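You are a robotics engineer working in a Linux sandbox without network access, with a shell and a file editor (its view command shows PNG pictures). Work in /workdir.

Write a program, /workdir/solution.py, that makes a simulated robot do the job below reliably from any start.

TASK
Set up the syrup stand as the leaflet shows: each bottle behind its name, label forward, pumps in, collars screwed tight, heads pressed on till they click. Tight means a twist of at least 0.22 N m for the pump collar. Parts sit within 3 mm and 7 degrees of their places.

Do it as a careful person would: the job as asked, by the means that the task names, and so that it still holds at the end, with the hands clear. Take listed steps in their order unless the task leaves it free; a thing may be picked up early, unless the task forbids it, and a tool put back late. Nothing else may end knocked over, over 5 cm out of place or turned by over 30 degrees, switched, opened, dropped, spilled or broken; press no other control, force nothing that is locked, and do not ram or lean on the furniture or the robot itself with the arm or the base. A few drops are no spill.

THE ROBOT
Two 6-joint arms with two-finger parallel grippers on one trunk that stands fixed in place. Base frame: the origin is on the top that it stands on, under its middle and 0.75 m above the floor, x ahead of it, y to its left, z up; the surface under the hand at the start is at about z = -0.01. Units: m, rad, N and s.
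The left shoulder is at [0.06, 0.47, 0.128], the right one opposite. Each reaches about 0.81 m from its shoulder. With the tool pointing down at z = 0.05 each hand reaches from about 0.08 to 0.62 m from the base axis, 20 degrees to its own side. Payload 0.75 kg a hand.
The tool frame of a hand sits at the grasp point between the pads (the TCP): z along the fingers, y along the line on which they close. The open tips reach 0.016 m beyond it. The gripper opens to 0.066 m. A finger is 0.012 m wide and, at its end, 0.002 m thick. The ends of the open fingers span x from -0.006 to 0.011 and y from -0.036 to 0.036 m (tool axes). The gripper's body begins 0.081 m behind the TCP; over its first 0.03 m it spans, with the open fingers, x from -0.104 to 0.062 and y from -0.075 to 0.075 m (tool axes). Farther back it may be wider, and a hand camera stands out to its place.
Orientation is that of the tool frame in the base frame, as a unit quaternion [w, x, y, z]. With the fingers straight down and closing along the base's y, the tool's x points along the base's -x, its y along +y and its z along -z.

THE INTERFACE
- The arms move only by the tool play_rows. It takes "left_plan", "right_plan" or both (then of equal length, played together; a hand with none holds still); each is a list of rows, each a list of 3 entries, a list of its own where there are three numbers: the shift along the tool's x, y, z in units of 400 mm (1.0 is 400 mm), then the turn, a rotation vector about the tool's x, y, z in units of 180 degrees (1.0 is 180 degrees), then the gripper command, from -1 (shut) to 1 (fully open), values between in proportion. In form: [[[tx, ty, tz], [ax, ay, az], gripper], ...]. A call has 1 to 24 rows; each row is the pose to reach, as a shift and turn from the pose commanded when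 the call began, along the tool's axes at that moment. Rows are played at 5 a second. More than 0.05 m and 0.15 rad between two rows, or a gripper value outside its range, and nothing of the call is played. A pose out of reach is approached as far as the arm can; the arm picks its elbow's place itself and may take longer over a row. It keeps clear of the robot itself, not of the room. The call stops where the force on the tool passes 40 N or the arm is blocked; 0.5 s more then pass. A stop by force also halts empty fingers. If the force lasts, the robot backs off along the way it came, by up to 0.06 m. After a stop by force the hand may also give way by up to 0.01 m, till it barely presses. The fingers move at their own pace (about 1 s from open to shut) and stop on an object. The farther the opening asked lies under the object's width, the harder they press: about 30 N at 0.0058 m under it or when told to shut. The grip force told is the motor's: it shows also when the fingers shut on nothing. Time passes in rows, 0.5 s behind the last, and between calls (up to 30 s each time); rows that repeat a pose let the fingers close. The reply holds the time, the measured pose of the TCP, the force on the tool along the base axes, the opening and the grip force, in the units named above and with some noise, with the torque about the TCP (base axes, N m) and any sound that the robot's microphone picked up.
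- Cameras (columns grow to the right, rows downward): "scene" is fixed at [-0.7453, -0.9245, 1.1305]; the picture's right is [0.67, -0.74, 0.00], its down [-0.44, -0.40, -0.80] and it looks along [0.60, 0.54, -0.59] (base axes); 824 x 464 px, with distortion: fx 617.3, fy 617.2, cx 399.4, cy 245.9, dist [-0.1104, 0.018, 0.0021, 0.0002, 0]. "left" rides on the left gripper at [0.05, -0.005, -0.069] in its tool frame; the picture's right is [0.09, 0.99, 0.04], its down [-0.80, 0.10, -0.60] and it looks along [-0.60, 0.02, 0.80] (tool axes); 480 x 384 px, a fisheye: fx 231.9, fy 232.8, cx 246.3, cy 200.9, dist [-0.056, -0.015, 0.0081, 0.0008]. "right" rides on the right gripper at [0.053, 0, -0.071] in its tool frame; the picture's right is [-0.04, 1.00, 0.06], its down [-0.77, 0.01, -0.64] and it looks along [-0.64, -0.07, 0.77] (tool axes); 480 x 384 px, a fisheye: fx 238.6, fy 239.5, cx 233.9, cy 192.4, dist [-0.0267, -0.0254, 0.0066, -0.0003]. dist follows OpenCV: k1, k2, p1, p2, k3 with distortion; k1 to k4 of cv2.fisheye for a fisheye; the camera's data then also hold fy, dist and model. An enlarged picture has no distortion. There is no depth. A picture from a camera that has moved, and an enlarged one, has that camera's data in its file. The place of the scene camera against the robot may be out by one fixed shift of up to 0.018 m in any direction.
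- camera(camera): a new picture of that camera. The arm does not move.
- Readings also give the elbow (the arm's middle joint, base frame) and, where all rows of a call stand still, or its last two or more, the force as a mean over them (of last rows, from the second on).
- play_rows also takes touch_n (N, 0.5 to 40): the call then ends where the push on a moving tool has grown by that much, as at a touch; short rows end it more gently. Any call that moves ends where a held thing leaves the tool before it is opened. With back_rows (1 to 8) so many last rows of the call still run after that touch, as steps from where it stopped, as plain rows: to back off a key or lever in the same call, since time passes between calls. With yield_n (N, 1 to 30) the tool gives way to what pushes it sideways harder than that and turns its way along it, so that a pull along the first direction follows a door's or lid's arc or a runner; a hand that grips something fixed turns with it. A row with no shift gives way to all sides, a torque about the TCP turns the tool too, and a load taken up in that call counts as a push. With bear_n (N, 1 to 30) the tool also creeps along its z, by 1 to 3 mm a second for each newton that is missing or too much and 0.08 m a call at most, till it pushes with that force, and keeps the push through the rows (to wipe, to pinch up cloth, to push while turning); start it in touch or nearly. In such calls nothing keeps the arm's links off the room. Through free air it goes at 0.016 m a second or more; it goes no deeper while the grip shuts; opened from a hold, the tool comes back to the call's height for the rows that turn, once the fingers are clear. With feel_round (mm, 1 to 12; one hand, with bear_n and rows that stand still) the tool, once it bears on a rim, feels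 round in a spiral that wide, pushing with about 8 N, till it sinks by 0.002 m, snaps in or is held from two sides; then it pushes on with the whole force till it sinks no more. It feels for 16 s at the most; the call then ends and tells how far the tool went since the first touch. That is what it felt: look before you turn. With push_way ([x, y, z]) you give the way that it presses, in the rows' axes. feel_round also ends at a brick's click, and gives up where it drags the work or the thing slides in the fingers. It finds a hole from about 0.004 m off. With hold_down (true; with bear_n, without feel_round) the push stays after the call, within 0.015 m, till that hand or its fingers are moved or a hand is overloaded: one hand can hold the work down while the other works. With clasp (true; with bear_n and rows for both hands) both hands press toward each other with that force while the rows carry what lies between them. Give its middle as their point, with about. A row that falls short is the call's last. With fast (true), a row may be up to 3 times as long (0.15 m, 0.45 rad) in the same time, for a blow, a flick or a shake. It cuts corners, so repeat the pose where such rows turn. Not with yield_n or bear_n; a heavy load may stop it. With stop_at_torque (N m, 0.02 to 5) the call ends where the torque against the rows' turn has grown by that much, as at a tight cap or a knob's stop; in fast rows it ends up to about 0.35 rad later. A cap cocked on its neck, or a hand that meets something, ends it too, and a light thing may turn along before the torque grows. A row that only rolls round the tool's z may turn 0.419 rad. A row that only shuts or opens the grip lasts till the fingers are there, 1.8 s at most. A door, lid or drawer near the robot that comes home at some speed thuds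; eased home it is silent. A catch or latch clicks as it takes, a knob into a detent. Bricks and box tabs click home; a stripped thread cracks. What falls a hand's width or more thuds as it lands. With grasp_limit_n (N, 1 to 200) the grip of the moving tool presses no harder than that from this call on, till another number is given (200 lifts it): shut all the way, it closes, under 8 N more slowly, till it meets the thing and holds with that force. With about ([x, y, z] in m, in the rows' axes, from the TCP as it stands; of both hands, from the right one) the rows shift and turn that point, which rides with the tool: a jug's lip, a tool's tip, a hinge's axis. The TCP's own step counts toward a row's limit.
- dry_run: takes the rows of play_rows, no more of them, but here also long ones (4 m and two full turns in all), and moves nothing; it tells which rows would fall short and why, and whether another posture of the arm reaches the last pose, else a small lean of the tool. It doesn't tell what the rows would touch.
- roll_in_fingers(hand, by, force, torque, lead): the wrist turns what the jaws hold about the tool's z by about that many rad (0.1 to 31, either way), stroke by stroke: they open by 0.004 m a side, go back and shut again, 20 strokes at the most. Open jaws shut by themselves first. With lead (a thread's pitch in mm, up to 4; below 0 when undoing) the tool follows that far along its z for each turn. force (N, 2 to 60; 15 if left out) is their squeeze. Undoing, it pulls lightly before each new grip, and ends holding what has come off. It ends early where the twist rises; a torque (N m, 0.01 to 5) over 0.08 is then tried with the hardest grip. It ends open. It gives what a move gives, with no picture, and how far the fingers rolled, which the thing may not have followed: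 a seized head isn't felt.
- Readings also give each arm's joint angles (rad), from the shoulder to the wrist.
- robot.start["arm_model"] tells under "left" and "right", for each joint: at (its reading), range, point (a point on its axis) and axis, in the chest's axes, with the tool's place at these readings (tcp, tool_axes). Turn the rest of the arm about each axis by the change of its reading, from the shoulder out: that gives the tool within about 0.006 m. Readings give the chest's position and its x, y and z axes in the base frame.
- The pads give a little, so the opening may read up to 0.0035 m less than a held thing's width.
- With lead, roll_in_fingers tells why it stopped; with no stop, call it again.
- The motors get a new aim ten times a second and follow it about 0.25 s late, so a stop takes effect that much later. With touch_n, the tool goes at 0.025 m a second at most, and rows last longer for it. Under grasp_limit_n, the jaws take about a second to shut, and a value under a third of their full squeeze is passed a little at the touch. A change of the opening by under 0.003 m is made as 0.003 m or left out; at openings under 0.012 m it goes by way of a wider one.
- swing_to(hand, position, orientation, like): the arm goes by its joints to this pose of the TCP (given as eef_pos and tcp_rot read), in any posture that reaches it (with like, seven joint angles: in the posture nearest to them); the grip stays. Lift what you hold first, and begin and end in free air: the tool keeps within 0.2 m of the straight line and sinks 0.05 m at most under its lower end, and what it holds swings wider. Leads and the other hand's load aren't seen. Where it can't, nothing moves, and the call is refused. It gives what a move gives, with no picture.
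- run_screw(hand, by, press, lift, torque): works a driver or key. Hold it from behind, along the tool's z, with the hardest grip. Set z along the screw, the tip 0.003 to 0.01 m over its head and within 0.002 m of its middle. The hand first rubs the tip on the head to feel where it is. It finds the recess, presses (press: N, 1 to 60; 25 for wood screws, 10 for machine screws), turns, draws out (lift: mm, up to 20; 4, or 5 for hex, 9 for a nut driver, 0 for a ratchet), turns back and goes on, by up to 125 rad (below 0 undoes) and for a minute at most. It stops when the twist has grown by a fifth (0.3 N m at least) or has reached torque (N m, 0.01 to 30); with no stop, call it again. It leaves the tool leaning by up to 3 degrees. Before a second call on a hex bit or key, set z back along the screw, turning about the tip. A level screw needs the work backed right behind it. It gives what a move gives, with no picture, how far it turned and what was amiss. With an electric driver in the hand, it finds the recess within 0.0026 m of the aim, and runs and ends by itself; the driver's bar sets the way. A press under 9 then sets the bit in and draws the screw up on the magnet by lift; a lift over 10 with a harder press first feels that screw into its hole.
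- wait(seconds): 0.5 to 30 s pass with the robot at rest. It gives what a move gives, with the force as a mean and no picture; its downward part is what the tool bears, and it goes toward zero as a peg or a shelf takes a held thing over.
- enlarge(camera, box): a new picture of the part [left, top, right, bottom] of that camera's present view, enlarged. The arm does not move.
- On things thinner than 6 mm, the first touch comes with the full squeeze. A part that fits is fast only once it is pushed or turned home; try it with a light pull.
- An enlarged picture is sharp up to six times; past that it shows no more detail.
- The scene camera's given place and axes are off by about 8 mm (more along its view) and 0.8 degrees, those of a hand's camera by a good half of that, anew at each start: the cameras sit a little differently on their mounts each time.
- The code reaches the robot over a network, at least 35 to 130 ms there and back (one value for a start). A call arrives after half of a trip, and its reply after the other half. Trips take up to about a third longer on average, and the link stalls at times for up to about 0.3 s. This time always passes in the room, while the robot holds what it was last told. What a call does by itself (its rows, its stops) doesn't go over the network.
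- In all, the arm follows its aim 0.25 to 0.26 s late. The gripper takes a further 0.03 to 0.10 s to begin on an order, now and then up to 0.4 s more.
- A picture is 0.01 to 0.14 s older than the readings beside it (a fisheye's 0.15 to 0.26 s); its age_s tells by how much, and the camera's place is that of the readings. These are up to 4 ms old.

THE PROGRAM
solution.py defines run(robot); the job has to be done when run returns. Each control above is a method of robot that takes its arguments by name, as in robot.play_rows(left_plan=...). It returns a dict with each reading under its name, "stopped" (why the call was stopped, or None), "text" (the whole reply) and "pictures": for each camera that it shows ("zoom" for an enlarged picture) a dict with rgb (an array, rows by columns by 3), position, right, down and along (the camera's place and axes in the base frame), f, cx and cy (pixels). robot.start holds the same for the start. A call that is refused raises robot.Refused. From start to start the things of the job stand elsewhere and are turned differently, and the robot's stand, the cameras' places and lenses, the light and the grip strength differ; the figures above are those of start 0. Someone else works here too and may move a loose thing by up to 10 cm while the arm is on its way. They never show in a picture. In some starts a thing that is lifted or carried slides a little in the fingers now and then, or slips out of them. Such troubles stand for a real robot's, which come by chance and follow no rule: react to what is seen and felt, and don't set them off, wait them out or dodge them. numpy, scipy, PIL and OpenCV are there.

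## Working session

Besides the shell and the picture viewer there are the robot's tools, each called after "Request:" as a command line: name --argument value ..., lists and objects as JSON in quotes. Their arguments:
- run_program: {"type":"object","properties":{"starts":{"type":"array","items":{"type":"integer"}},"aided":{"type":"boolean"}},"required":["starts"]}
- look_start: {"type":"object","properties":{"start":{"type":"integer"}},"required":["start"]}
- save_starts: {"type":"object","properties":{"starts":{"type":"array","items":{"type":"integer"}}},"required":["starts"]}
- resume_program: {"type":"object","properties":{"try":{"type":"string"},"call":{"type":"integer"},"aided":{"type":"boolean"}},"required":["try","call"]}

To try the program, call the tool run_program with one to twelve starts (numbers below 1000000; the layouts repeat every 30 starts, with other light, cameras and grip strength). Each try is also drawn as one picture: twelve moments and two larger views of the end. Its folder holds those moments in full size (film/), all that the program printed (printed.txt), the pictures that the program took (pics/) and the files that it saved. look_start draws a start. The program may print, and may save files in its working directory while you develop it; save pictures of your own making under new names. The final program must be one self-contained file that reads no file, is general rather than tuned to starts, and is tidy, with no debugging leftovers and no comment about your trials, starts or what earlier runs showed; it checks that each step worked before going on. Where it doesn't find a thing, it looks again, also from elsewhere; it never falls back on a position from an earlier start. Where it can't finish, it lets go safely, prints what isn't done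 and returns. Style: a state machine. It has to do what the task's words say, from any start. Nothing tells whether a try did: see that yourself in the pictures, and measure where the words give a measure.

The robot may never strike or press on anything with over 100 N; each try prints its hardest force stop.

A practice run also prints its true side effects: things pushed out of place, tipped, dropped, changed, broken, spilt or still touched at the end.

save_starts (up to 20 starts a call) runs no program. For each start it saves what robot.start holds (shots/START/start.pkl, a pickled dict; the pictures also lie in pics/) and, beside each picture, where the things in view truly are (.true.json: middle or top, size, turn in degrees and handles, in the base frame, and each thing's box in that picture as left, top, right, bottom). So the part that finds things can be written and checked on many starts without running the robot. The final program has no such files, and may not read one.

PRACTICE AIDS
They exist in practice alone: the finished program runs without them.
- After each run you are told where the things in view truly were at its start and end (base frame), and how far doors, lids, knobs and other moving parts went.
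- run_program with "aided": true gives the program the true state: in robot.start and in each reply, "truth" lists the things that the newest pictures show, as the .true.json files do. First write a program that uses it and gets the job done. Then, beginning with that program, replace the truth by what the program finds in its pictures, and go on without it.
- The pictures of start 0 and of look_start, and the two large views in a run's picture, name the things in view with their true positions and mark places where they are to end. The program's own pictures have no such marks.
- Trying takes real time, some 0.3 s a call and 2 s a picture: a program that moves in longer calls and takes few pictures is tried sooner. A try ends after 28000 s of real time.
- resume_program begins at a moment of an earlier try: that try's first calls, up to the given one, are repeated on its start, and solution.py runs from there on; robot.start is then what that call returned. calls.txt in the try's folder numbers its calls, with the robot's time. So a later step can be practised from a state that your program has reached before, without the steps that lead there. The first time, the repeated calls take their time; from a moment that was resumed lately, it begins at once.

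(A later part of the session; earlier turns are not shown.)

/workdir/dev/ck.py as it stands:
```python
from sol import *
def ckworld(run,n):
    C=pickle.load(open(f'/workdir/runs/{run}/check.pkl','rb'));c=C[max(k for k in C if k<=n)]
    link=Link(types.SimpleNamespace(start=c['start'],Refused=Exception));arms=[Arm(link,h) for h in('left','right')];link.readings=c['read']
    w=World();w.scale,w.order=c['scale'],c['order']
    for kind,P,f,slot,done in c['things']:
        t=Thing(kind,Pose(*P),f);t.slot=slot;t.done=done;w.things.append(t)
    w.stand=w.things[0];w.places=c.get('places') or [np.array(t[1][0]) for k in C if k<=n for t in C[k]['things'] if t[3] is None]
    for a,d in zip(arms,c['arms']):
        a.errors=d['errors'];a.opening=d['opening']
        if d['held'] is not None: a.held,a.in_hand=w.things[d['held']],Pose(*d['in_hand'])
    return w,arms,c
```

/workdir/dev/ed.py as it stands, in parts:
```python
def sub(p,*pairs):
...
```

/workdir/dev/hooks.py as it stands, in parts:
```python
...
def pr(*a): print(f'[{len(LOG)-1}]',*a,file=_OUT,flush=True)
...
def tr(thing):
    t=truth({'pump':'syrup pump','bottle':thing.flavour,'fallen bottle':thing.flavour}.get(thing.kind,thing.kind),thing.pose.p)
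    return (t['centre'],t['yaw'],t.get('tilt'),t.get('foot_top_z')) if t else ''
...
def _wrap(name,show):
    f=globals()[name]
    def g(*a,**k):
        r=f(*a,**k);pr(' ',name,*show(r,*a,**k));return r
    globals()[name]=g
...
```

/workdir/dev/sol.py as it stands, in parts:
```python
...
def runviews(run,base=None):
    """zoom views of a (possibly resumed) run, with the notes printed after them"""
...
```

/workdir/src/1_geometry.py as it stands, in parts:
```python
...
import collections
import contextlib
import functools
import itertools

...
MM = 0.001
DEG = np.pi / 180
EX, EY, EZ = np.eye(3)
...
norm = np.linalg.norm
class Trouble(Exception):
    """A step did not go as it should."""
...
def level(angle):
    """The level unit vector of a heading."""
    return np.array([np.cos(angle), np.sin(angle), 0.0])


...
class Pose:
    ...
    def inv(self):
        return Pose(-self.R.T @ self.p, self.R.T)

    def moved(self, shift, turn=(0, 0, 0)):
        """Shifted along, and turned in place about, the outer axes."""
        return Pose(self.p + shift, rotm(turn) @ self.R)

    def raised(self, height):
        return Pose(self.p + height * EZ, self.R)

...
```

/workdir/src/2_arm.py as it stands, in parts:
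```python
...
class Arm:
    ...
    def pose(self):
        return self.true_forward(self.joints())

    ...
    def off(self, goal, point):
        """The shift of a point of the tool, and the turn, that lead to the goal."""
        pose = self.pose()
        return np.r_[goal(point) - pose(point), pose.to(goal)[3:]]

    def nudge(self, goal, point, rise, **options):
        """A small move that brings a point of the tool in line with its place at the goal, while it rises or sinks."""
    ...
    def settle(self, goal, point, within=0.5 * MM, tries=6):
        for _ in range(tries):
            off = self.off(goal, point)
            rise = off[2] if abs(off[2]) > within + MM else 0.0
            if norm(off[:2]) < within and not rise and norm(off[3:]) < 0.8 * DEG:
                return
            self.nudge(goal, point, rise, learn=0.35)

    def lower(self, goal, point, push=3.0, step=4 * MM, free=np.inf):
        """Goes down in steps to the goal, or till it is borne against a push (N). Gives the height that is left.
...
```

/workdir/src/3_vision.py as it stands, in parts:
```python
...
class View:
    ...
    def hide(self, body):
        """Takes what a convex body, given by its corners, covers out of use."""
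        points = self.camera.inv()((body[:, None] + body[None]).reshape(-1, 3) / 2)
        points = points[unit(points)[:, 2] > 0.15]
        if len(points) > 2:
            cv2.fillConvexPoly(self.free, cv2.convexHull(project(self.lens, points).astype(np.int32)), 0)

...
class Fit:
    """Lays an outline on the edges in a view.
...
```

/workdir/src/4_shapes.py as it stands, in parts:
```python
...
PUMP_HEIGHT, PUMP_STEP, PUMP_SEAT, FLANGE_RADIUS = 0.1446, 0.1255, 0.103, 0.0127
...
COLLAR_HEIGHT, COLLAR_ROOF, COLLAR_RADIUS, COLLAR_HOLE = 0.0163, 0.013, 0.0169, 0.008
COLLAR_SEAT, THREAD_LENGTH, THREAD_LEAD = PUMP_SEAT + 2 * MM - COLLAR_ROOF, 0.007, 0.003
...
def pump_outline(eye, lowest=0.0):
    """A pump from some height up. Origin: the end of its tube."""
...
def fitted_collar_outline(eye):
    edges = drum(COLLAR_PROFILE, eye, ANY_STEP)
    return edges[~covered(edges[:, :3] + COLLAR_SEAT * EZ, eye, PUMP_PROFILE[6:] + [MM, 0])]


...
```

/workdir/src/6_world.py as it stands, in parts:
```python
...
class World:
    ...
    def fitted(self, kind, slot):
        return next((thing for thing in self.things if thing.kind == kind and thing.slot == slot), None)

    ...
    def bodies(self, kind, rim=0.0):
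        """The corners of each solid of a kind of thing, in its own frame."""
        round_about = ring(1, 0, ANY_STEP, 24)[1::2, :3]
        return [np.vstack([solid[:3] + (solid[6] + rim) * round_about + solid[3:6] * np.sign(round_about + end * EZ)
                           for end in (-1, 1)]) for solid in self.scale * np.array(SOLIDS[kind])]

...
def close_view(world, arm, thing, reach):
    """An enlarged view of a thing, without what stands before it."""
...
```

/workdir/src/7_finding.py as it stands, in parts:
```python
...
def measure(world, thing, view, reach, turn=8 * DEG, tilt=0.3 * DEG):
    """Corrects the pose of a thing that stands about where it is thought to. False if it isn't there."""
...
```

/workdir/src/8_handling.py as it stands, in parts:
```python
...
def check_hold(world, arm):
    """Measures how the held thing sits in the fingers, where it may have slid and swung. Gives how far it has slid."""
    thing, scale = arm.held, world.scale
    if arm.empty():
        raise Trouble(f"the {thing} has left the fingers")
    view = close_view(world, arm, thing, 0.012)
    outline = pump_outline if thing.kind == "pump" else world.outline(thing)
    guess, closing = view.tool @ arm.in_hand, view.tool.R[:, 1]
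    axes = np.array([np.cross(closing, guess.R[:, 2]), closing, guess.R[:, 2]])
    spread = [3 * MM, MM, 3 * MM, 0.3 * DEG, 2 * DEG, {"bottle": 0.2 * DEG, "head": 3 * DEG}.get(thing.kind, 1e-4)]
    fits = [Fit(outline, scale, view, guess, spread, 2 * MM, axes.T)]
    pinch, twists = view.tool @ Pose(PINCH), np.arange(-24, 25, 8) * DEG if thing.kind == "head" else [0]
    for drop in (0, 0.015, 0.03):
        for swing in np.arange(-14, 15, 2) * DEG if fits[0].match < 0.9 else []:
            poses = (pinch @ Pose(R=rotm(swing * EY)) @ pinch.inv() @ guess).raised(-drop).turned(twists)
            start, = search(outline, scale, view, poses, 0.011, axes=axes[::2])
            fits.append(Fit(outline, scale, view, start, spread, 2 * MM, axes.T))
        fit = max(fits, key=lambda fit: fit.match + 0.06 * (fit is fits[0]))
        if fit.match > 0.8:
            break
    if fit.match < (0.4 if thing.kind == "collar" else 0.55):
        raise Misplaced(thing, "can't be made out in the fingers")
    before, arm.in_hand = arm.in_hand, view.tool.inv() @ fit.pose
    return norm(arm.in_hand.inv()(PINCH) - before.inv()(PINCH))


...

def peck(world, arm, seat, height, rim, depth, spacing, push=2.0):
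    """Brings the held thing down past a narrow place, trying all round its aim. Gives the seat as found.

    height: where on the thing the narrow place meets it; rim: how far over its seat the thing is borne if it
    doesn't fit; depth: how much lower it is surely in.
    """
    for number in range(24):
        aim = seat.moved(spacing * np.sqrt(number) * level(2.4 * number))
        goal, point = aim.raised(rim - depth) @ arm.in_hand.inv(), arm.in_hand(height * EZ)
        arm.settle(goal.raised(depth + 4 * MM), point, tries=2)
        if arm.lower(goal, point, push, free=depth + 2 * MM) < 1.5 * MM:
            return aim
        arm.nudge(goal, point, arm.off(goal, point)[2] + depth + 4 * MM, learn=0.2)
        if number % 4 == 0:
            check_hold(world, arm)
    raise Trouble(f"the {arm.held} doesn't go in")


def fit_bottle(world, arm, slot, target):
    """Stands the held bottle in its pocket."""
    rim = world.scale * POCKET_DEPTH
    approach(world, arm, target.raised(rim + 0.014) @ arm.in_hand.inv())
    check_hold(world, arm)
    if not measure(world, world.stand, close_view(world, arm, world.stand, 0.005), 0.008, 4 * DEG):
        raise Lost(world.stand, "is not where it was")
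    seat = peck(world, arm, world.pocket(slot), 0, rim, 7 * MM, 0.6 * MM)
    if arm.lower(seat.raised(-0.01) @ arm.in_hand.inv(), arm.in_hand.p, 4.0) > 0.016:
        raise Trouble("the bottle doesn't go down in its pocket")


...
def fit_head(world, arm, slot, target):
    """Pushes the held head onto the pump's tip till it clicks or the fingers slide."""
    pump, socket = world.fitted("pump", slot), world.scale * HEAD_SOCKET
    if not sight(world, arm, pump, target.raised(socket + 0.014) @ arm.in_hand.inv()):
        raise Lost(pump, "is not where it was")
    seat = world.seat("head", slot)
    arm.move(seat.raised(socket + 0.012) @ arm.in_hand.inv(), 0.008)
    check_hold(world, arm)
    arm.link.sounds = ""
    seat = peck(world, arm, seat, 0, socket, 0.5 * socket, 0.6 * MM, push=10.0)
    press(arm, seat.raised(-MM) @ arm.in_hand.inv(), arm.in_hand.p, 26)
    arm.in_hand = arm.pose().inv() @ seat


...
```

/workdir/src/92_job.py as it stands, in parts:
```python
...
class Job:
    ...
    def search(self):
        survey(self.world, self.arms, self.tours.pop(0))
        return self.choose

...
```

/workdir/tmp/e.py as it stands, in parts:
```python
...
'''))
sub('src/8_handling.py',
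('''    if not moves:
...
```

View /workdir/tmp/a.png

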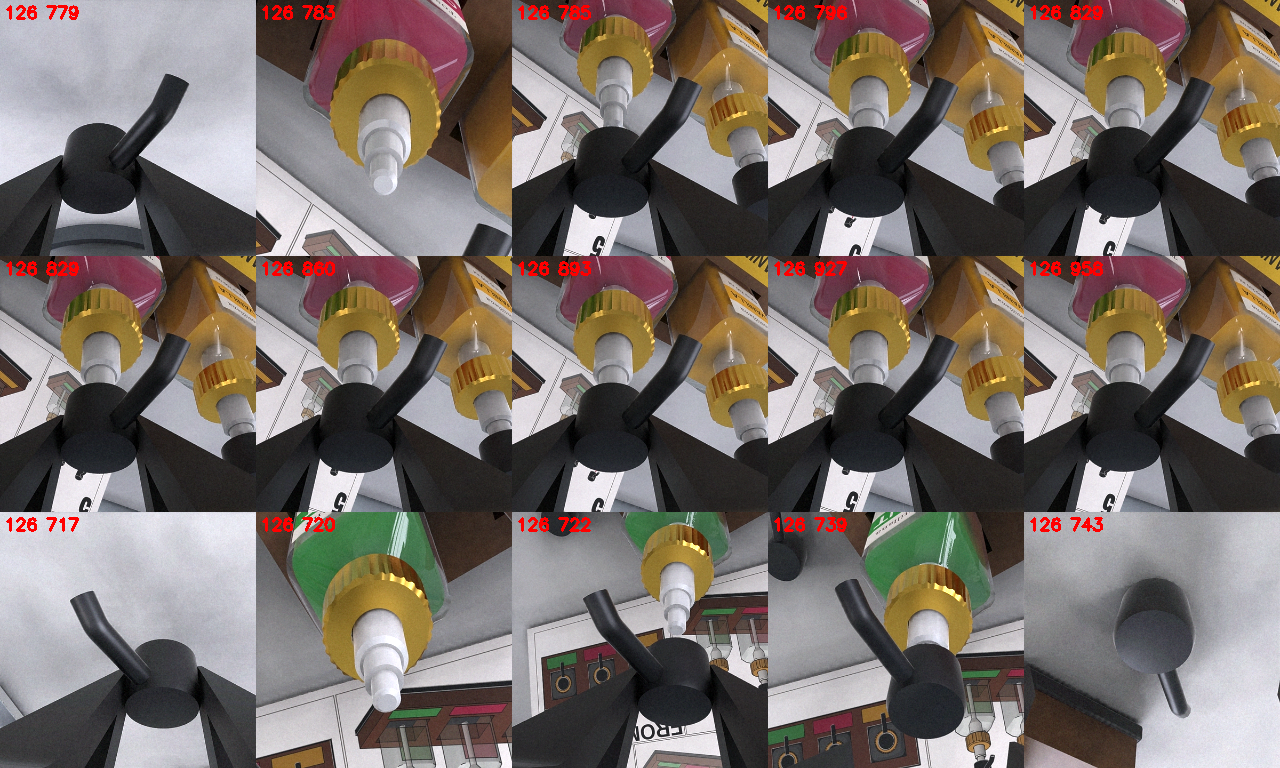

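```bash
cd /workdir && cp solution.py tmp/final_039.py && cat > tmp/hp.py <<'E'
import glob,re,sys
rows=[]
for f in sorted(glob.glob('runs/03[3-6]_*/out.txt')):
    L=open(f).read().split('\n')
    for i,l in enumerate(L):
        if '] hold head' in l and i+1<len(L):
            seq=[]
            for m in L[i+1:i+9]:
                if 'TEXT' in m and 'snap' in m: seq.append('SNAP')
                elif ' lower ' in m:
                    g=re.search(r'lower (\d+) left (\S+) \[.*?\] \[(.*?)\]',m);seq.append(f"L{g[1]}:{g[2]}:{g[3].split()[-1]}")
                elif '  press ' in m:
                    g=re.search(r'press (\w+) \[(.*?)\] (\[.*\])',m);seq.append(f"P{g[1][0]}:{g[2].split()[2]}:{g[3].replace(' ','')}");break
                elif 'hold head' in m: seq.append('H')
                else: break
            if any(s[0]=='P' for s in seq): rows.append((f[5:-8].replace('start',''),seq))
last=None
for r,s in rows:
    if r!=last: print('\n'+r,end=' ');last=r
    print(' '.join(x.split(':[')[0] for x in s),end=' | ')
E
python3 tmp/hp.py | sed 's/\. / /g; s/SNAP/S/g'
cat > solution.py <<'E'
def run(robot):
    s=robot.start
    print([l for l in s['text'].split('\n') if l.startswith(('right_eef','right_contact','heard','time','right_finger'))])
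    print([(t['name'],t['centre'],t.get('tilt'),t.get('foot_top_z')) for t in robot.camera(camera='right').get('truth',[]) if t['centre'][2]>.04 and abs(t['centre'][1])<.1 and 'leaf' not in t['name']])
E
```

```text
033_44 L7:-0.2:13 S PT:0.8 | 
033_45 L5:0.8:9 S PT:-0.9 | L4:0.9:5 S PT:0.8 | L4:0.4:6 S PT:0.3 | 
033_46 L3:0.6:7 PF:2 | L5:0.3:8 S PT:-1 | L5:0.2:9 PF:2.1 | 
033_47 L3:-0.1:10 S PT:0.1 | L5:-0.0:6 S PT:-0.6 | L4:0.6:5 S PT:-0.1 | 
033_48 L4:1.0:7 PF:3.3 | L4:0.5:8 PF:0.9 | L3:0.9:6 PF:3 | 
033_49 L5:0.5:7 S PT:-1.3 | L2:0.0:8 S PT:-0.6 | L5:0.1:9 S PT:-0.7 | 
033_50 L2:0.9:8 PF:1.7 | L3:0.3:8 S PT:-0.5 | L6:0.4:12 S PT:-2.8 | 
033_51 L6:0.7:6 PF:3 | L2:0.9:9 PF:2 | L3:-0.0:8 S PT:1 | 
033_52 L7:-0.6:12 S PT:-0.6 | L2:0.8:4 S PT:-0 | L4:0.4:7 S PT:-0.9 | 
033_53 L4:0.3:7 S PT:-1.1 | L2:0.6:5 S PT:-0.3 | L4:0.4:6 S PT:-1 | 
033_54 L4:0.7:9 S PT:-1.8 | L4:0.4:9 S PT:-0.4 | L3:0.8:9 PF:2.4 | 
033_55 L5:0.6:8 S PT:-2.5 | L6:0.6:8 S PT:-1.3 | L5:0.6:9 PF:0.8 | 
035_56 L7:0.2:7 S PT:-1.4 | L5:0.5:10 S PT:-0.3 | L3:0.8:8 S PT:0.5 | 
035_57 L4:0.3:7 S PT:-0.2 | L6:0.5:7 S PT:0.4 | L3:0.8:9 PF:2 | 
035_58 L4:0.9:9 S PT:-0.8 | L3:0.9:7 S PT:0.2 | L4:0.8:6 S PT:-0.8 | 
035_59 L6:0.5:8 S PT:-1.6 | L7:1.0:8 S PT:-0.8 | L4:0.2:10 S PT:-0.4 | 
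035_60 L2:0.0:9 PF:0.1 | L6:0.9:8 S PT:-0.6 | L6:0.5:7 S PT:-0.5 | 
035_61 L5:0.9:5 S PT:-1.5 | L4:0.7:6 PF:0.1 | L5:2.1:13 H L6:-0.1:5 PF:2.2 | L6:-0.1:5 PF:2.2 | 
035_62 L5:0.4:8 S PT:-1.1 | L5:0.2:11 S PT:-0.5 | L4:0.8:8 S PT:-1.4 | 
035_63 L4:0.0:9 S PT:-0.9 | L3:-0.1:10 S PT:2 | L4:-0.0:11 S PT:-0.8 | 
035_67 L6:-0.0:13 PF:2.2 | L4:0.7:8 S PT:2.4 | L4:0.9:7 S PT:-1.6 | 
035_68 L4:0.8:5 S PT:1 | L5:-0.2:11 S PT:5.9 | L6:0.6:11 S PT:-1.4 | 
035_71 L4:1.0:8 S PT:4.2 | L2:-0.4:8 S PT:0.2 | L5:0.5:6 PF:4.1 | 
036_100 L3:0.7:8 S PT:-0.3 | L6:0.7:6 S PT:-1.2 | L6:0.1:5 S PT:-1.7 | 
036_102 L5:-0.3:10 S PT:-0.3 | L3:-0.0:9 S PT:-0.1 | L3:0.8:7 S PT:-0.7 | 
036_103 L7:0.7:6 S PT:-0.6 | L4:-0.1:11 S PT:2.7 | L5:0.8:5 S PT:-0.5 | 
036_104 L5:0.2:10 PF:4.6 | L4:0.4:5 S PT:1.1 | L5:0.1:10 S PT:6.4 | 
036_106 L4:2.5:17 H L2:0.4:9 S PT:-1.1 | L2:0.4:9 S PT:-1.1 | L7:0.1:11 S PT:-1.3 | L4:0.5:9 S PT:-1.1 | 
036_80 L3:0.7:3 S PT:1.3 | L4:0.6:10 S PT:-1.8 | L3:1.0:7 S PT:-0.5 | 
036_83 L5:0.2:11 S PT:-1.3 | L5:0.7:8 S PT:-1.2 | L4:0.9:9 S PT:-1.4 | 
036_85 L4:-0.1:9 S PT:3.2 | L4:0.4:13 PF:2.5 | L3:0.3:8 PF:2.2 | 
036_94 L6:0.9:7 S PT:-1.3 | L4:1.0:9 S PT:-1.2 | L4:0.9:9 S PT:-0.5 | 
036_95 L4:0.9:4 S PT:-0.6 | L5:0.8:8 S PT:3.3 | L4:0.0:10 S PT:0.1 | 
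036_96 L5:-0.3:10 PF:3.4 | L4:-0.0:8 S PT:-0.5 | L4:0.8:10 PF:0.1 | 
036_99 L7:0.6:12 S PT:-1.8 | L3:-0.3:3 S PT:-0.6 | L4:0.3:7 S PT:0 | 
```

Request:
resume_program --try "039_start126" --call 794 --aided true

```text
start 126: the program ran to its end; ended at 1392 s after 1 calls; force stops 0; side effects: sy head1 is still touched; picture: runs/040_start126/film.png
truly, at the start (base frame, m): vanilla syrup bottle middle [0.379, 0.31, 0.049], turned 136.0 degrees; syrup pump middle [0.203, -0.265, 0.075], turned -84.0 degrees; cherry syrup bottle middle [0.14, 0.108, 0.049], turned -94.0 degrees; syrup pump middle [0.255, -0.27, 0.075], turned 100.0 degrees; mint syrup bottle middle [0.492, 0.168, 0.049], turned -47.0 degrees; syrup pump middle [0.307, -0.275, 0.075], turned -137.0 degrees; pump collar middle [0.298, 0.176, -0.001], turned -57.0 degrees; pump head middle [0.273, -0.066, 0.001], turned -97.0 degrees; pump collar middle [0.251, 0.091, -0.001], turned -72.0 degrees; pump head middle [0.38, -0.173, 0.001], turned -120.0 degrees; pump collar middle [0.25, -0.016, -0.001], turned -106.0 degrees; pump head middle [0.218, -0.157, 0.001], turned -68.0 degrees; pump holder middle [0.255, -0.27, 0.048], turned -5.0 degrees; syrup stand middle [0.392, -0.011, 0.006], turned -83.0 degrees; syrup stand leaflet middle [0.589, -0.097, 0.123], turned -96.0 degrees; wooden hopper lid middle [0.355, 0.392, 0.001], turned -66.0 degrees
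truly, at the end (base frame, m): vanilla syrup bottle middle [0.39, 0.068, 0.058], turned -85.0 degrees; syrup pump middle [0.389, 0.068, 0.086], turned -26.0 degrees; cherry syrup bottle middle [0.4, -0.01, 0.058], turned -84.0 degrees; syrup pump middle [0.4, -0.01, 0.086], turned 142.0 degrees; mint syrup bottle middle [0.409, -0.086, 0.058], turned -83.0 degrees; syrup pump middle [0.409, -0.086, 0.086], turned -124.0 degrees; pump collar middle [0.409, -0.086, 0.114], turned -165.0 degrees; pump head middle [0.375, 0.066, 0.159], turned -83.0 degrees; pump collar middle [0.4, -0.01, 0.114], turned -155.0 degrees; pump head middle [0.386, -0.012, 0.165], turned -83.0 degrees; pump collar middle [0.39, 0.068, 0.114], turned 69.0 degrees; pump head middle [0.395, -0.088, 0.159], turned -83.0 degrees; syrup stand middle [0.392, -0.011, 0.006], turned -83.0 degrees; syrup stand leaflet middle [0.589, -0.097, 0.123], turned -96.0 degrees; timer knob middle [0.258, 0.433, 0.0], turned -102.0 degrees; rubber bellows middle [0.31, 0.495, 0.007], turned -107.0 degrees
['time_s: 1392.3', 'right_eef_pos: [0.3978, -0.0049, 0.1792]', 'right_contact_force: [-0.8, -1.2, 10.1]', 'right_finger_gap: 0.0231']
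[('vanilla syrup bottle', [0.39, 0.068, 0.058], 0, [0.0, 0.117]), ('syrup pump', [0.389, 0.068, 0.086], 0, [0.014, 0.158]), ('cherry syrup bottle', [0.4, -0.01, 0.058], 0, [0.0, 0.117]), ('syrup pump', [0.4, -0.01, 0.086], 0, [0.014, 0.158]), ('mint syrup bottle', [0.409, -0.086, 0.058], 0, [0.0, 0.117]), ('syrup pump', [0.409, -0.086, 0.086], 0, [0.014, 0.158]), ('pump collar', [0.409, -0.086, 0.114], 0, [0.106, 0.122]), ('pump head', [0.375, 0.066, 0.159], 1, [0.148, 0.17]), ('pump collar', [0.4, -0.01, 0.114], 0, [0.106, 0.122]), ('pump head', [0.386, -0.012, 0.165], 1, [0.154, 0.175]), ('pump collar', [0.39, 0.068, 0.114], 0, [0.106, 0.122]), ('pump head', [0.395, -0.088, 0.159], 1, [0.149, 0.17])]
```

```bash
cd /workdir && ./mk
```

```text
2239 solution.py
```

```bash
cd /workdir && cat > tmp/hz.py <<'E'
import glob,re,pickle,numpy as np
E=[]
for f in sorted(glob.glob('runs/03[3-6]_*/out.txt')):
    L=open(f).read().split('\n')
    for i,l in enumerate(L):
        if '] hold head' in l and '] measure pump True' in L[i-1] and ' lower ' in L[i+1]:
            def z(s):
                at=float(re.search(r' at \[(.*?)\]',s)[1].split()[2]);t=eval(s[s.rindex('(['):]);return at,t
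            (h,th),(p,tp)=z(l),z(L[i-1])
            E.append((h-th[3][0]*1e3,p-tp[3][0]*1e3))
            left=float(re.search(r'left (\S+)',L[i+1])[1])
            if left>1.4:
                n=int(L[i+2][1:L[i+2].index(']')]);log=pickle.load(open(f[:-7]+'log.pkl','rb'))
                print(f,left,np.round(E[-1],1),[(t['name'][:11],t['centre'][2]) for t in log[n][2]['truth'] if np.hypot(*np.subtract(t['centre'],tp[0])[:2])<.02 and 'stand' not in t['name']],'pump before',tp[0][2])
E=np.array(E);d=E[:,0]-E[:,1]
print(len(E),'head',E[:,0].mean().round(2),E[:,0].std().round(2),'pump',E[:,1].mean().round(2),E[:,1].std().round(2),'believed-true height over seat',d.mean().round(2),d.std().round(2),np.percentile(d,[0,5,50,95,100]).round(1))
E
python3 tmp/hz.py; grep -n "BOTTLE_WEIGHT\b.*=\|HEAD_SOCKET.*=" src/4_shapes.py; sed -n '/^def fitted_collar_outline/,/^def /p' src/4_shapes.py; sed -n '/^class Fit/,/^def /p' src/3_vision.py
```

```text
runs/035_start61/out.txt 2.1 [0.7 4.3] [('mint syrup ', 0.063), ('syrup pump', 0.091), ('pump collar', 0.119), ('pump head', 0.181)] pump before 0.091
runs/036_start106/out.txt 2.5 [2.6 6.2] [('vanilla syr', 0.068), ('syrup pump', 0.095), ('pump head', 0.183), ('pump collar', 0.123)] pump before 0.095
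103 head 1.17 1.33 pump 2.68 1.5 believed-true height over seat -1.52 0.76 [-3.6 -2.5 -1.5 -0.4  0.1]
14:BOTTLE_WEIGHT = 3.0
31:HEAD_HEIGHT, HEAD_SOCKET, HEAD_RADIUS = 0.0205, 0.0113, 0.0122
def fitted_collar_outline(eye):
    edges = drum(COLLAR_PROFILE, eye, ANY_STEP)
    return edges[~covered(edges[:, :3] + COLLAR_SEAT * EZ, eye, PUMP_PROFILE[6:] + [MM, 0])]


def head_outline(eye):
class Fit:
    """Lays an outline on the edges in a view.

    spread: how far the pose may stray from the guess, along and about the axes. Results: pose, match (the
    share of the visible outline that lies on edges), support (their count) and information.
    """

    def __init__(self, outline, scale, view, guess, spread, reach=3 * MM, axes=(EX, EY, EZ)):
        self.pose = guess
        root = np.kron(np.eye(2), axes) / spread
        prior = root @ root.T
        for share in (1, 0.7, 0.45, 0.3, 0.2, 0.2):
            edges = placed_edges(outline, self.pose, scale, view)
            pixels = max(2.5, max(share * reach, 0.55 * MM) * view.density(edges[:, :3].mean(0)))
            at, normal, seen, found = view.find_edges(edges, pixels)
            points, tolerance = self.pose.inv()(edges[found, :3]), pixels / 4
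            for _ in range(3):
                miss, J = self.misses(view, points, at[found], normal[found])
                weight = 1 / (tolerance**2 + miss**2) / (1 + (miss / (3 * tolerance)) ** 2)
                self.information = J.T @ (J * weight[:, None])
                step = np.linalg.solve(self.information + prior, J.T @ (miss * weight) + prior @ self.pose.to(guess))
                self.pose = self.pose.moved(step[:3], step[3:])
        self.support = int((abs(miss) < 1.8 * tolerance).sum())
        self.match = self.support / max(seen.sum(), 30)

    def misses(self, view, points, at, normal):
        """How far (pixels) the outline's points lie from their edges, and how that changes with the pose."""
        points = self.pose(points)
        here = view.pixels(points)
        slope = np.stack([((view.pixels(points + 1e-5 * axis) - here) * normal).sum(1) / 1e-5 for axis in np.eye(3)], 1)
        return ((at - here) * normal).sum(1), np.hstack([slope, np.cross(points - self.pose.p, slope)])


def soft(value, start, end):
```

```bash
cd /workdir && git status 2>/dev/null | head -1; diff <(cat src/[0-9]*.py) tmp/final_039.py && echo same; sed -n '/^def pump_outline/,/^def fitted/p' src/4_shapes.py; grep -n "^COLLAR\|^THREAD\|^PUMP" src/4_shapes.py
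cat > tmp/hz2.py <<'E'
import sys,re; sys.path.insert(0,'dev')
from ck import *
import sol,multiprocessing as mp
def both(eye):
    collar = fitted_collar_outline(eye - COLLAR_SEAT * EZ)
    collar[:, 2] += COLLAR_SEAT
    return np.vstack([pump_outline(eye, lowest=COLLAR_SEAT + COLLAR_HEIGHT + THREAD_LENGTH), collar])
def one(f):
    run=f.split('/')[1];L=open(f).read().split('\n');out=[];V=None
    for i,l in enumerate(L):
        if '] hold head' in l and '] measure pump True' in L[i-1] and ' lower ' in L[i+1]:
            def z(s): return np.array(re.search(r' at \[(.*?)\]',s)[1].split(),float),eval(s[s.rindex('(['):])
            (h,th),(p,tp)=z(l),z(L[i-1]);n=int(L[i-1][1:L[i-1].index(']')])
            V=V or runviews('runs/'+run)[0];v=V[n];r=[]
            for new in (0,1):
                w,arms,c=ckworld(run,n);pump=min((t for t in w.things if t.kind=='pump'),key=lambda t:norm(t.pose.p[:2]-p[:2]/1e3))
                arm=next(a for a in arms if a.held)
                for b in w.bodies('head',MM): v.hide((v.tool@arm.in_hand)(b))
                if new: w.outline=lambda t:both
                F=[];o=sol.Fit.__init__
                def g(s,*a,**k): o(s,*a,**k);F.append(s.match)
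                sol.Fit.__init__=g;ok=measure(w,pump,v,.01,tilt=DEG);sol.Fit.__init__=o
                tip=pump.pose(w.scale*PUMP_HEIGHT*EZ)*1e3
                eh=h-np.r_[np.array(th[0][:2])*1e3-14.5*w.scale*level(th[1]*DEG)[:2],th[3][0]*1e3]
                r+=[*(eh-(tip-np.r_[np.array(tp[0][:2])*1e3,tp[3][1]*1e3])),max(F)*ok]
            out.append(r)
    return out
with mp.Pool(6) as P: R=np.array(sum(P.map(one,sorted(glob.glob('runs/03[356]_*/out.txt'))),[]))
for name,d in (('old',R[:,:4]),('new',R[:,4:])):
    print(name,len(d),'mean',d.mean(0),'std',d.std(0),'z',np.percentile(d[:,2],[0,5,50,95,100]),'lat',np.percentile(norm(d[:,:2],axis=1),[50,90,97,100]),'match',np.percentile(d[:,3],[0,5,50]))
E
time python3 tmp/hz2.py
```

```text
same
def pump_outline(eye, lowest=0.0):
    """A pump from some height up. Origin: the end of its tube."""
    parts = [ring(radius, height, ANY_STEP, int(6 + 2.2 * radius / MM))
             for radius, height in PUMP_PROFILE[np.r_[0, 5:14]]]
    parts += [flanks(low[1] * EZ, high[1] * EZ, low[0], eye, ANY_STEP, 0.002)
              for low, high in zip(PUMP_PROFILE, PUMP_PROFILE[1:]) if low[0] == high[0]]
    edges = np.vstack(parts)
    return edges[(edges[:, 2] >= lowest) & ~covered(edges[:, :3], eye, PUMP_PROFILE)]


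def collar_outline(eye):
    """Origin: the middle of the collar's open foot."""
    hole = ring(COLLAR_HOLE, COLLAR_HEIGHT, -hue_step("gold"))
    return np.vstack([drum(COLLAR_PROFILE, eye, hue_step("gold")), hole[facing(hole, eye) > 0]])


def fitted_collar_outline(eye):
23:PUMP_HEIGHT, PUMP_STEP, PUMP_SEAT, FLANGE_RADIUS = 0.1446, 0.1255, 0.103, 0.0127
24:PUMP_PROFILE = np.array([(3.4, 0), (3.4, 60.7), (9.15, 70.6), (9.15, 103), (12.7, 103), (12.7, 105), (7.6, 105),
28:COLLAR_HEIGHT, COLLAR_ROOF, COLLAR_RADIUS, COLLAR_HOLE = 0.0163, 0.013, 0.0169, 0.008
29:COLLAR_SEAT, THREAD_LENGTH, THREAD_LEAD = PUMP_SEAT + 2 * MM - COLLAR_ROOF, 0.007, 0.003
30:COLLAR_PROFILE = np.array([(17.05, -0.3), (16.87, 14)]) * MM
old 103 mean [ 13.96 -15.52  -1.76   0.87] std [2.29 1.76 0.71 0.03] z [-4.09 -2.89 -1.71 -0.48 -0.07] lat [21.06 21.99 22.8  24.65] match [0.79 0.82 0.88]
new 103 mean [ 13.87 -15.49  -1.62   0.86] std [2.27 1.76 0.73 0.03] z [-3.56 -2.69 -1.6  -0.46  0.23] lat [21.01 21.82 22.71 24.52] match [0.77 0.82 0.86]
real	0m45.460s
user	1m18.427s
sys	0m9.108s
```

```bash
cd /workdir && sed -i 's/level(th\[1\]\*DEG)/level((th[1]-90)*DEG)/; s/            out.append(r)/            out.append(r+[int(run.split("start")[1]),n,w.scale,tp[3][1]-tp[3][0],norm(v.camera.p-tip\/1e3),*((V[n+2].tool.to(v.tool))*U6)[:3]])/; s/R\[:,4:\]/R[:,4:8]/' tmp/hz2.py && cat >> tmp/hz2.py <<'E'
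o=np.argsort(R[:,2]);print(R[np.r_[o[:9],o[-5:]]])
print(np.corrcoef(R[:,2],R[:,12])[0,1],np.corrcoef(R[:,2],R[:,10]/R[:,11])[0,1])
print('within-run std',np.sqrt(np.mean([R[R[:,8]==s,2].var(ddof=1) for s in set(R[:,8]) if (R[:,8]==s).sum()>1])))
E
python3 tmp/hz2.py; grep -B4 -A3 "left 2.5 " runs/036_start106/out.txt | ./sq 190 | tail -9
```

```text
old 103 mean [ 0.34 -0.13 -1.76  0.87] std [0.82 0.6  0.71 0.03] z [-4.09 -2.89 -1.71 -0.48 -0.07] lat [0.74 1.59 2.25 4.02] match [0.79 0.82 0.88]
new 103 mean [ 0.25 -0.1  -1.62  0.86] std [0.77 0.6  0.73 0.03] z [-3.56 -2.69 -1.6  -0.46  0.23] lat [0.73 1.56 2.1  3.88] match [0.77 0.82 0.86]
[[  2.93  -0.13  -4.09   0.84   2.6   -0.31  -3.56   0.87  61.   714.     1.01   0.15   0.12  -1.64 -29.66  20.42]
 [  0.29  -0.84  -3.16   0.91   0.26  -0.88  -3.07   0.87  96.   706.     1.     0.14   0.13   9.58 -19.87  25.66]
 [ -0.08  -0.69  -3.02   0.87  -0.23  -0.56  -2.69   0.85  61.   660.     1.01   0.15   0.12  12.77  -8.83  23.65]
 [  1.48   0.35  -2.97   0.82   1.16   0.27  -2.4    0.85  45.   690.     1.03   0.15   0.13  11.98   6.94  29.9 ]
 [  3.48  -2.01  -2.97   0.86   3.35  -1.96  -2.82   0.84 106.   644.     1.01   0.15   0.12   4.41 -19.93  25.17]
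 [  0.76  -0.3   -2.89   0.81   0.53  -0.29  -2.44   0.82  52.   699.     0.97   0.14   0.12  14.85 -16.83  22.67]
 [  0.01   0.35  -2.84   0.89  -0.04   0.36  -2.65   0.85 104.   700.     1.03   0.15   0.13  12.42  15.09  28.68]
 [ -0.28  -0.11  -2.73   0.87  -0.17  -0.21  -2.95   0.86  62.   655.     1.01   0.15   0.12  14.12  -8.88  24.31]
 [  1.07   0.03  -2.66   0.88   0.88   0.06  -2.28   0.86  48.   635.     1.     0.14   0.13   3.84  19.43  25.42]
 [ -0.98  -0.83  -0.42   0.88  -1.05  -0.83  -0.57   0.86 100.   641.     0.99   0.14   0.13  -0.44 -21.25  23.71]
 [  1.33  -0.28  -0.27   0.88   1.09  -0.29   0.12   0.82  47.   642.     1.01   0.15   0.12  16.52  -5.02  23.16]
 [  0.5   -1.86  -0.26   0.88   0.26  -1.68   0.1    0.82 106.   685.     1.01   0.15   0.1   11.69  -7.67   8.28]
 [ -0.31  -0.86  -0.25   0.9    0.08  -0.83  -0.65   0.87 106.   764.     1.01   0.15   0.13  -3.82  14.83  25.51]
 [ -0.6    0.43  -0.07   0.89  -0.8    0.56   0.23   0.86  99.   657.     1.     0.15   0.1    2.55 -20.02   5.67]]
-0.32621893083466236 -0.2870321761496654
within-run std 0.6028301360434729
[641] hold head 1.0 1.0 d [.5 .2 .6 -.1 -.6 -.9] gap .0232 33.0 at [254.7 -55.2 22.7] -64.3 .9 ([.243, -.058, .029], -64.0, 0, [.019, .039])
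[641] PLACE 641 56 1069.8
[644] measure pump True .86 84 d [1. 1.1 1.3 . -.7 .] at [425.7 101.1 28.2] -75.9 ([.428, .103, .095], 8.0, 0, [.022, .169])
[646] hold head .75 .83 d [-1.1 -.1 1.6 -.5 -7.4 -1.4] gap .0232 33.3 at [427.5 99. 184.6] -89.8 7.3 ([.413, .103, .192], -91.0, 1, [.182, .203])
[652] lower 4 left 2.5 [-.4 .3 -2.5 4.4 4. .] [1. -1. 17.] ([.411, .105, .18], -93.0, 3, [.168, .192])
[654] hold head .75 .84 d [1.6 . -2.2 -.1 3.6 .5] gap .0232 32.9 at [422.5 104.5 176.6] -91.9 1.7 ([.411, .107, .183], -93.0, 3, [.171, .195])
[658] lower 2 left .4 [-.4 .2 -.4 1.5 1.5 -.1] [2. -1. 9.] ([.413, .104, .175], -92.0, 2, [.164, .186])
[664] TEXT play_rows ['heard: snap']
```

```bash
cd /workdir && diff <(cat src/[0-9]*.py) tmp/final_039.py && echo same && cat > tmp/hz3.py <<'E'
import glob,re,numpy as np
for kind in ('head','collar','pump'):
    n=0;M=[]
    for f in sorted(glob.glob('runs/03[1-6]_*/out.txt')):
        for l in open(f):
            g=re.search(rf'\] hold {kind} (\S+) (\S+) d \[(.*?)\].* at \[(.*?)\] (\S+) (\S+) (\(.*\))',l)
            if g:
                n+=1;d=np.array(g[3].split(),float);t=eval(g[7]);M.append(float(g[1]))
                if float(g[2])>float(g[1])+.05 or np.abs(d[:3]).max()>2.2 or np.abs(d[3:5]).max()>3.5:
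                    print(kind,f[5:-8],l[:l.index(']')+1],g[1],g[2],d,'z',g[4].split()[2],t[3][0],'yaw',g[5],t[1],'tilt',g[6],t[2])
    print(kind,n,np.percentile(M,[0,2,10,50]))
E
python3 tmp/hz3.py | ./sq 150 | tail -50
```

```text
same
head 031_start30 [632] .73 .73 [-.5 . -3.1 -.3 -1.6 -1.2] z 168.8 .168 yaw -100.9 -103.0 tilt 1.4 1
head 032_start36 [749] .25 .98 [2.4 -.1 4. -.3 -1. -.2] z 11.2 .011 yaw -97.0 -97.0 tilt 1.4 0
head 032_start36 [843] .81 .92 [-.1 .1 .3 .1 -3. .4] z 170.9 .171 yaw -83.9 -83.0 tilt 2.8 0
head 032_start36 [872] 1.0 1.0 [-.5 . -2.3 .2 .5 .7] z 24.5 .024 yaw 59.4 60.0 tilt .7 1
head 032_start40 [596] .48 1.0 [2.2 .3 2.6 .1 -.3 .4] z 18.7 .017 yaw -85.2 -86.0 tilt 1.2 0
head 032_start43 [1136] .16 1.0 [-2.7 .1 -4.5 .4 -2.8 -1.6] z 9.8 .011 yaw -50.2 -51.0 tilt 3.0 1
head 033_start47 [639] .45 .96 [-2.2 .2 -3.1 1. 1.4 -.3] z 14.7 .014 yaw -100.9 -100.0 tilt 1.9 0
head 033_start49 [723] 1.0 1.0 [-.3 -. -2.3 -. -.3 .3] z 10.8 .008 yaw -96.0 -95.0 tilt .3 0
head 035_start56 [659] 1.0 1.0 [.9 . -2.3 . -1.3 -.1] z 14.7 .015 yaw 16.0 17.0 tilt 1.1 0
head 035_start61 [632] .76 .82 [.3 .1 -.3 -.1 -1. .] z 180.9 .179 yaw -96.4 -97.0 tilt 1.0 0
head 035_start61 [716] .8 .91 [-1.5 -.1 1.5 .1 1.4 .1] z 180.7 .18 yaw -96.4 -96.0 tilt 1.3 0
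head 035_start63 [716] .87 .87 [-2. .4 -2.9 .2 -3.2 .5] z 13.4 .01 yaw -54.4 -55.0 tilt 3.2 3
head 035_start67 [745] .77 .88 [-. .1 .3 .1 -2.2 .3] z 173.9 .173 yaw -112.0 -111.0 tilt 2.1 0
head 036_start100 [643] .79 .95 [.5 -. -.5 -.5 -3. -1.] z 180.5 .177 yaw -107.2 -108.0 tilt 3.0 1
head 036_start103 [618] .89 .95 [-.2 .1 .3 -.1 .9 .4] z 167.6 .169 yaw -84.2 -84.0 tilt 1.0 1
head 036_start106 [646] .75 .83 [-1.1 -.1 1.6 -.5 -7.4 -1.4] z 184.6 .182 yaw -89.8 -91.0 tilt 7.3 1
head 036_start106 [654] .75 .84 [1.6 . -2.2 -.1 3.6 .5] z 176.6 .171 yaw -91.9 -93.0 tilt 1.7 3
head 036_start85 [669] .76 .86 [.7 . -.8 -.3 -3.7 -.9] z 184.6 .183 yaw -96.7 -97.0 tilt 3.6 0
head 036_start94 [701] .83 .92 [-.4 -.1 .4 .2 1. .2] z 181.4 .179 yaw -92.9 -93.0 tilt .9 0
head 036_start96 [802] .85 .85 [-.4 . -2.6 .2 1. 1.3] z 11.7 .011 yaw -121.3 -121.0 tilt 1.0 0
head 295 [.16 .724 .844 .98]
collar 032_start35 [402] 1.0 1.0 [.1 .2 -2.3 . -2.1 -.] z 17.4 .014 yaw -.0 -116.0 tilt 1.8 0
collar 032_start43 [625] .69 .85 [-. -. .1 -. -.1 .] z 133.5 .132 yaw 21.5 -39.0 tilt 1.5 2
collar 032_start43 [768] .73 .86 [-.2 -.1 .3 -.1 -.4 .1] z 133.1 .132 yaw 21.3 -39.0 tilt 1.8 3
collar 032_start43 [846] .78 .88 [-.3 -. .7 -. -1.2 .] z 132.9 .132 yaw 21.5 -39.0 tilt 2.2 3
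collar 032_start43 [978] .7 .77 [-.7 -.2 1.5 .1 -2.7 .] z 133.6 .133 yaw 21.3 -39.0 tilt 4.4 1
collar 033_start45 [548] .73 .76 [-.1 .1 -2.5 . -2. -.] z 18.4 .014 yaw .5 -73.0 tilt 2.7 1
collar 033_start46 [432] .69 .75 [-.1 -. .4 -.1 . .] z 215.8 .208 yaw 44.1 -58.0 tilt 8.2 6
collar 033_start53 [499] 1.0 1.0 [-.8 .3 -3.3 -.1 -2.3 .] z 9.6 .008 yaw -.3 -106.0 tilt 2.1 0
collar 033_start54 [581] .68 .68 [-.6 .3 -2.3 .2 -1.4 -.1] z 14.2 .011 yaw -.0 2.0 tilt 1.7 0
collar 035_start56 [543] .8 .86 [-. -. -. -. .2 .] z 205.5 .202 yaw -90.1 137.0 tilt 7.6 6
collar 035_start63 [577] .45 .72 [-1.4 .4 -1.3 .1 -2.7 -.1] z 11.7 .009 yaw .0 -107.0 tilt 2.9 1
collar 035_start63 [582] .58 .64 [.1 . -.3 -.1 .1 .] z 189.5 .185 yaw -82.9 170.0 tilt .4 3
collar 036_start95 [486] .94 .94 [-.5 .6 -3.2 . -2.5 -.] z 18.3 .015 yaw -.1 -115.0 tilt 3.0 0
collar 036_start95 [561] .86 .92 [-.7 .5 -2.8 .2 -3. -.1] z 17.7 .014 yaw -.2 -107.0 tilt 3.0 0
collar 296 [.45 .618 .69 .9]
pump 031_start30 [291] .59 .81 [-1.4 .8 -.8 -. .6 .] z 59.2 .058 yaw -36.2 -30.0 tilt .4 0
pump 032_start40 [333] .61 .68 [-1.6 .1 .1 -.5 2.1 .2] z 68.4 .066 yaw -9.2 171.0 tilt 1.7 0
pump 032_start43 [295] .71 .78 [2. . 1.5 .1 -.6 -.3] z 121.3 .12 yaw -38.3 -155.0 tilt .5 1
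pump 032_start43 [331] .62 .77 [1.8 .1 1.7 .1 -. -.1] z 124.2 .124 yaw -83.5 -97.0 tilt .8 1
pump 033_start47 [278] .55 .78 [-2.5 .2 -1.4 .3 1.4 -.3] z 66.2 .006 yaw -2.4 61.0 tilt 1.3 0
pump 033_start52 [266] .49 .89 [3.2 -. 6.3 -.3 .2 .1] z 116.3 .117 yaw 25.8 105.0 tilt .6 1
pump 033_start54 [302] .64 .77 [-2.4 .3 -.3 -. -.6 .] z 65.4 .005 yaw -23.8 112.0 tilt .6 0
pump 035_start59 [285] .59 .73 [-1.8 .2 -.5 .1 1.8 -.1] z 68.2 .007 yaw -14.4 155.0 tilt 1.9 0
pump 035_start60 [274] .6 .83 [2. . 2.6 .1 -.1 -.1] z 122.2 .12 yaw 32.7 22.0 tilt .4 1
pump 035_start67 [303] .8 .86 [-1.8 .5 .7 -.2 -.3 .2] z 64.6 .004 yaw 8.8 25.0 tilt .3 0
pump 036_start103 [338] .68 .8 [-1.4 -.1 -1. -. .5 .] z 59.4 .061 yaw 7.1 -8.0 tilt .1 0
pump 036_start104 [304] .6 .75 [-.9 -.1 -1.2 -. .1 .] z 62.8 .003 yaw 18.8 -31.0 tilt .1 0
pump 036_start83 [304] .57 .78 [1.7 .7 1.3 .5 1.3 -.3] z 61.7 .001 yaw -15.9 74.0 tilt .7 0
pump 270 [.49 .6 .73 .82]
```

```bash
cd /workdir && diff <(cat src/[0-9]*.py) tmp/final_039.py && python3 - <<'E'
import sys; sys.path.insert(0,'dev')
from ed import sub
sub('src/1_geometry.py',('import contextlib\n','import contextlib\nimport copy\n'))
sub('src/8_handling.py',
 ('''    for drop in (0, 0.015, 0.03):
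        for swing in np.arange(-14, 15, 2) * DEG if fits[0].match < 0.9 else []:
''','''    doubtful = fits[0].match < (0.7 if thing.kind == "head" else 0.9)
    for drop in (0, 0.015, 0.03):
        for swing in np.arange(-14, 15, 2) * DEG if doubtful else []:
'''),
 (('def peck(','def fit_bottle('),'''def seen_height(world, arm, thing):
    """How high a thing is seen to be, which may have been lifted a little; not a number if it isn't seen."""
    seen = copy.copy(thing)
    seen.pose = thing.pose.raised(3 * MM)
    return seen.pose.p[2] if measure(world, seen, close_view(world, arm, seen, 0.012), 0.008, tilt=DEG) else np.nan


def peck(world, arm, seat, height, rim, depth, spacing, push=2.0, below=None):
    """Brings the held thing down past a narrow place, trying all round its aim. Gives the seat as found.

    height: where on the thing the narrow place meets it; rim: how far over its seat the thing is borne if it
    doesn't fit; depth: how much lower it is surely in; below: a part that comes up with it once it has caught.
    """
    for number in range(24):
        aim = seat.moved(spacing * np.sqrt(number) * level(2.4 * number))
        goal, point = aim.raised(rim - depth) @ arm.in_hand.inv(), arm.in_hand(height * EZ)
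        arm.settle(goal.raised(depth + 4 * MM), point, tries=2)
        if arm.lower(goal, point, push, free=depth + 2 * MM) < 1.5 * MM:
            return aim
        before = below and seen_height(world, arm, below)
        arm.nudge(goal, point, arm.off(goal, point)[2] + depth + 4 * MM, learn=0.2)
        if below and seen_height(world, arm, below) > before + 3 * MM:
            arm.lower(goal, point, push)
            return aim
        if number % 4 == 0:
            check_hold(world, arm)
    raise Trouble(f"the {arm.held} doesn't go in")


'''),
 ('0.5 * socket, 0.6 * MM, push=10.0)','0.5 * socket, 0.6 * MM, push=10.0, below=world.fitted("collar", slot))'))
E
cat > dev/exp_head.py <<'E'

# dev only: spoils the aim of the heads
_peck=peck
def peck(world,arm,seat,*a,**k):
    b=k.get('below')
    if b:
        kind=(b.slot+int(world.scale*1e4))%3
        seat=seat.moved([[0,0,-3.5*MM],3.2*MM*level(world.scale*1e4),[0,0,-4.5*MM]][kind]);pr('SPOIL',kind)
    return _peck(world,arm,seat,*a,**k)
_wrap('seen_height',lambda r,w,arm,t:(round(r*1e3,1),tr(t),tr(arm.held)))
E
./mk dev/hooks.py dev/exp_head.py && python3 dev/lint.py
```

```text
2380 solution.py
unused []
undefined []
```

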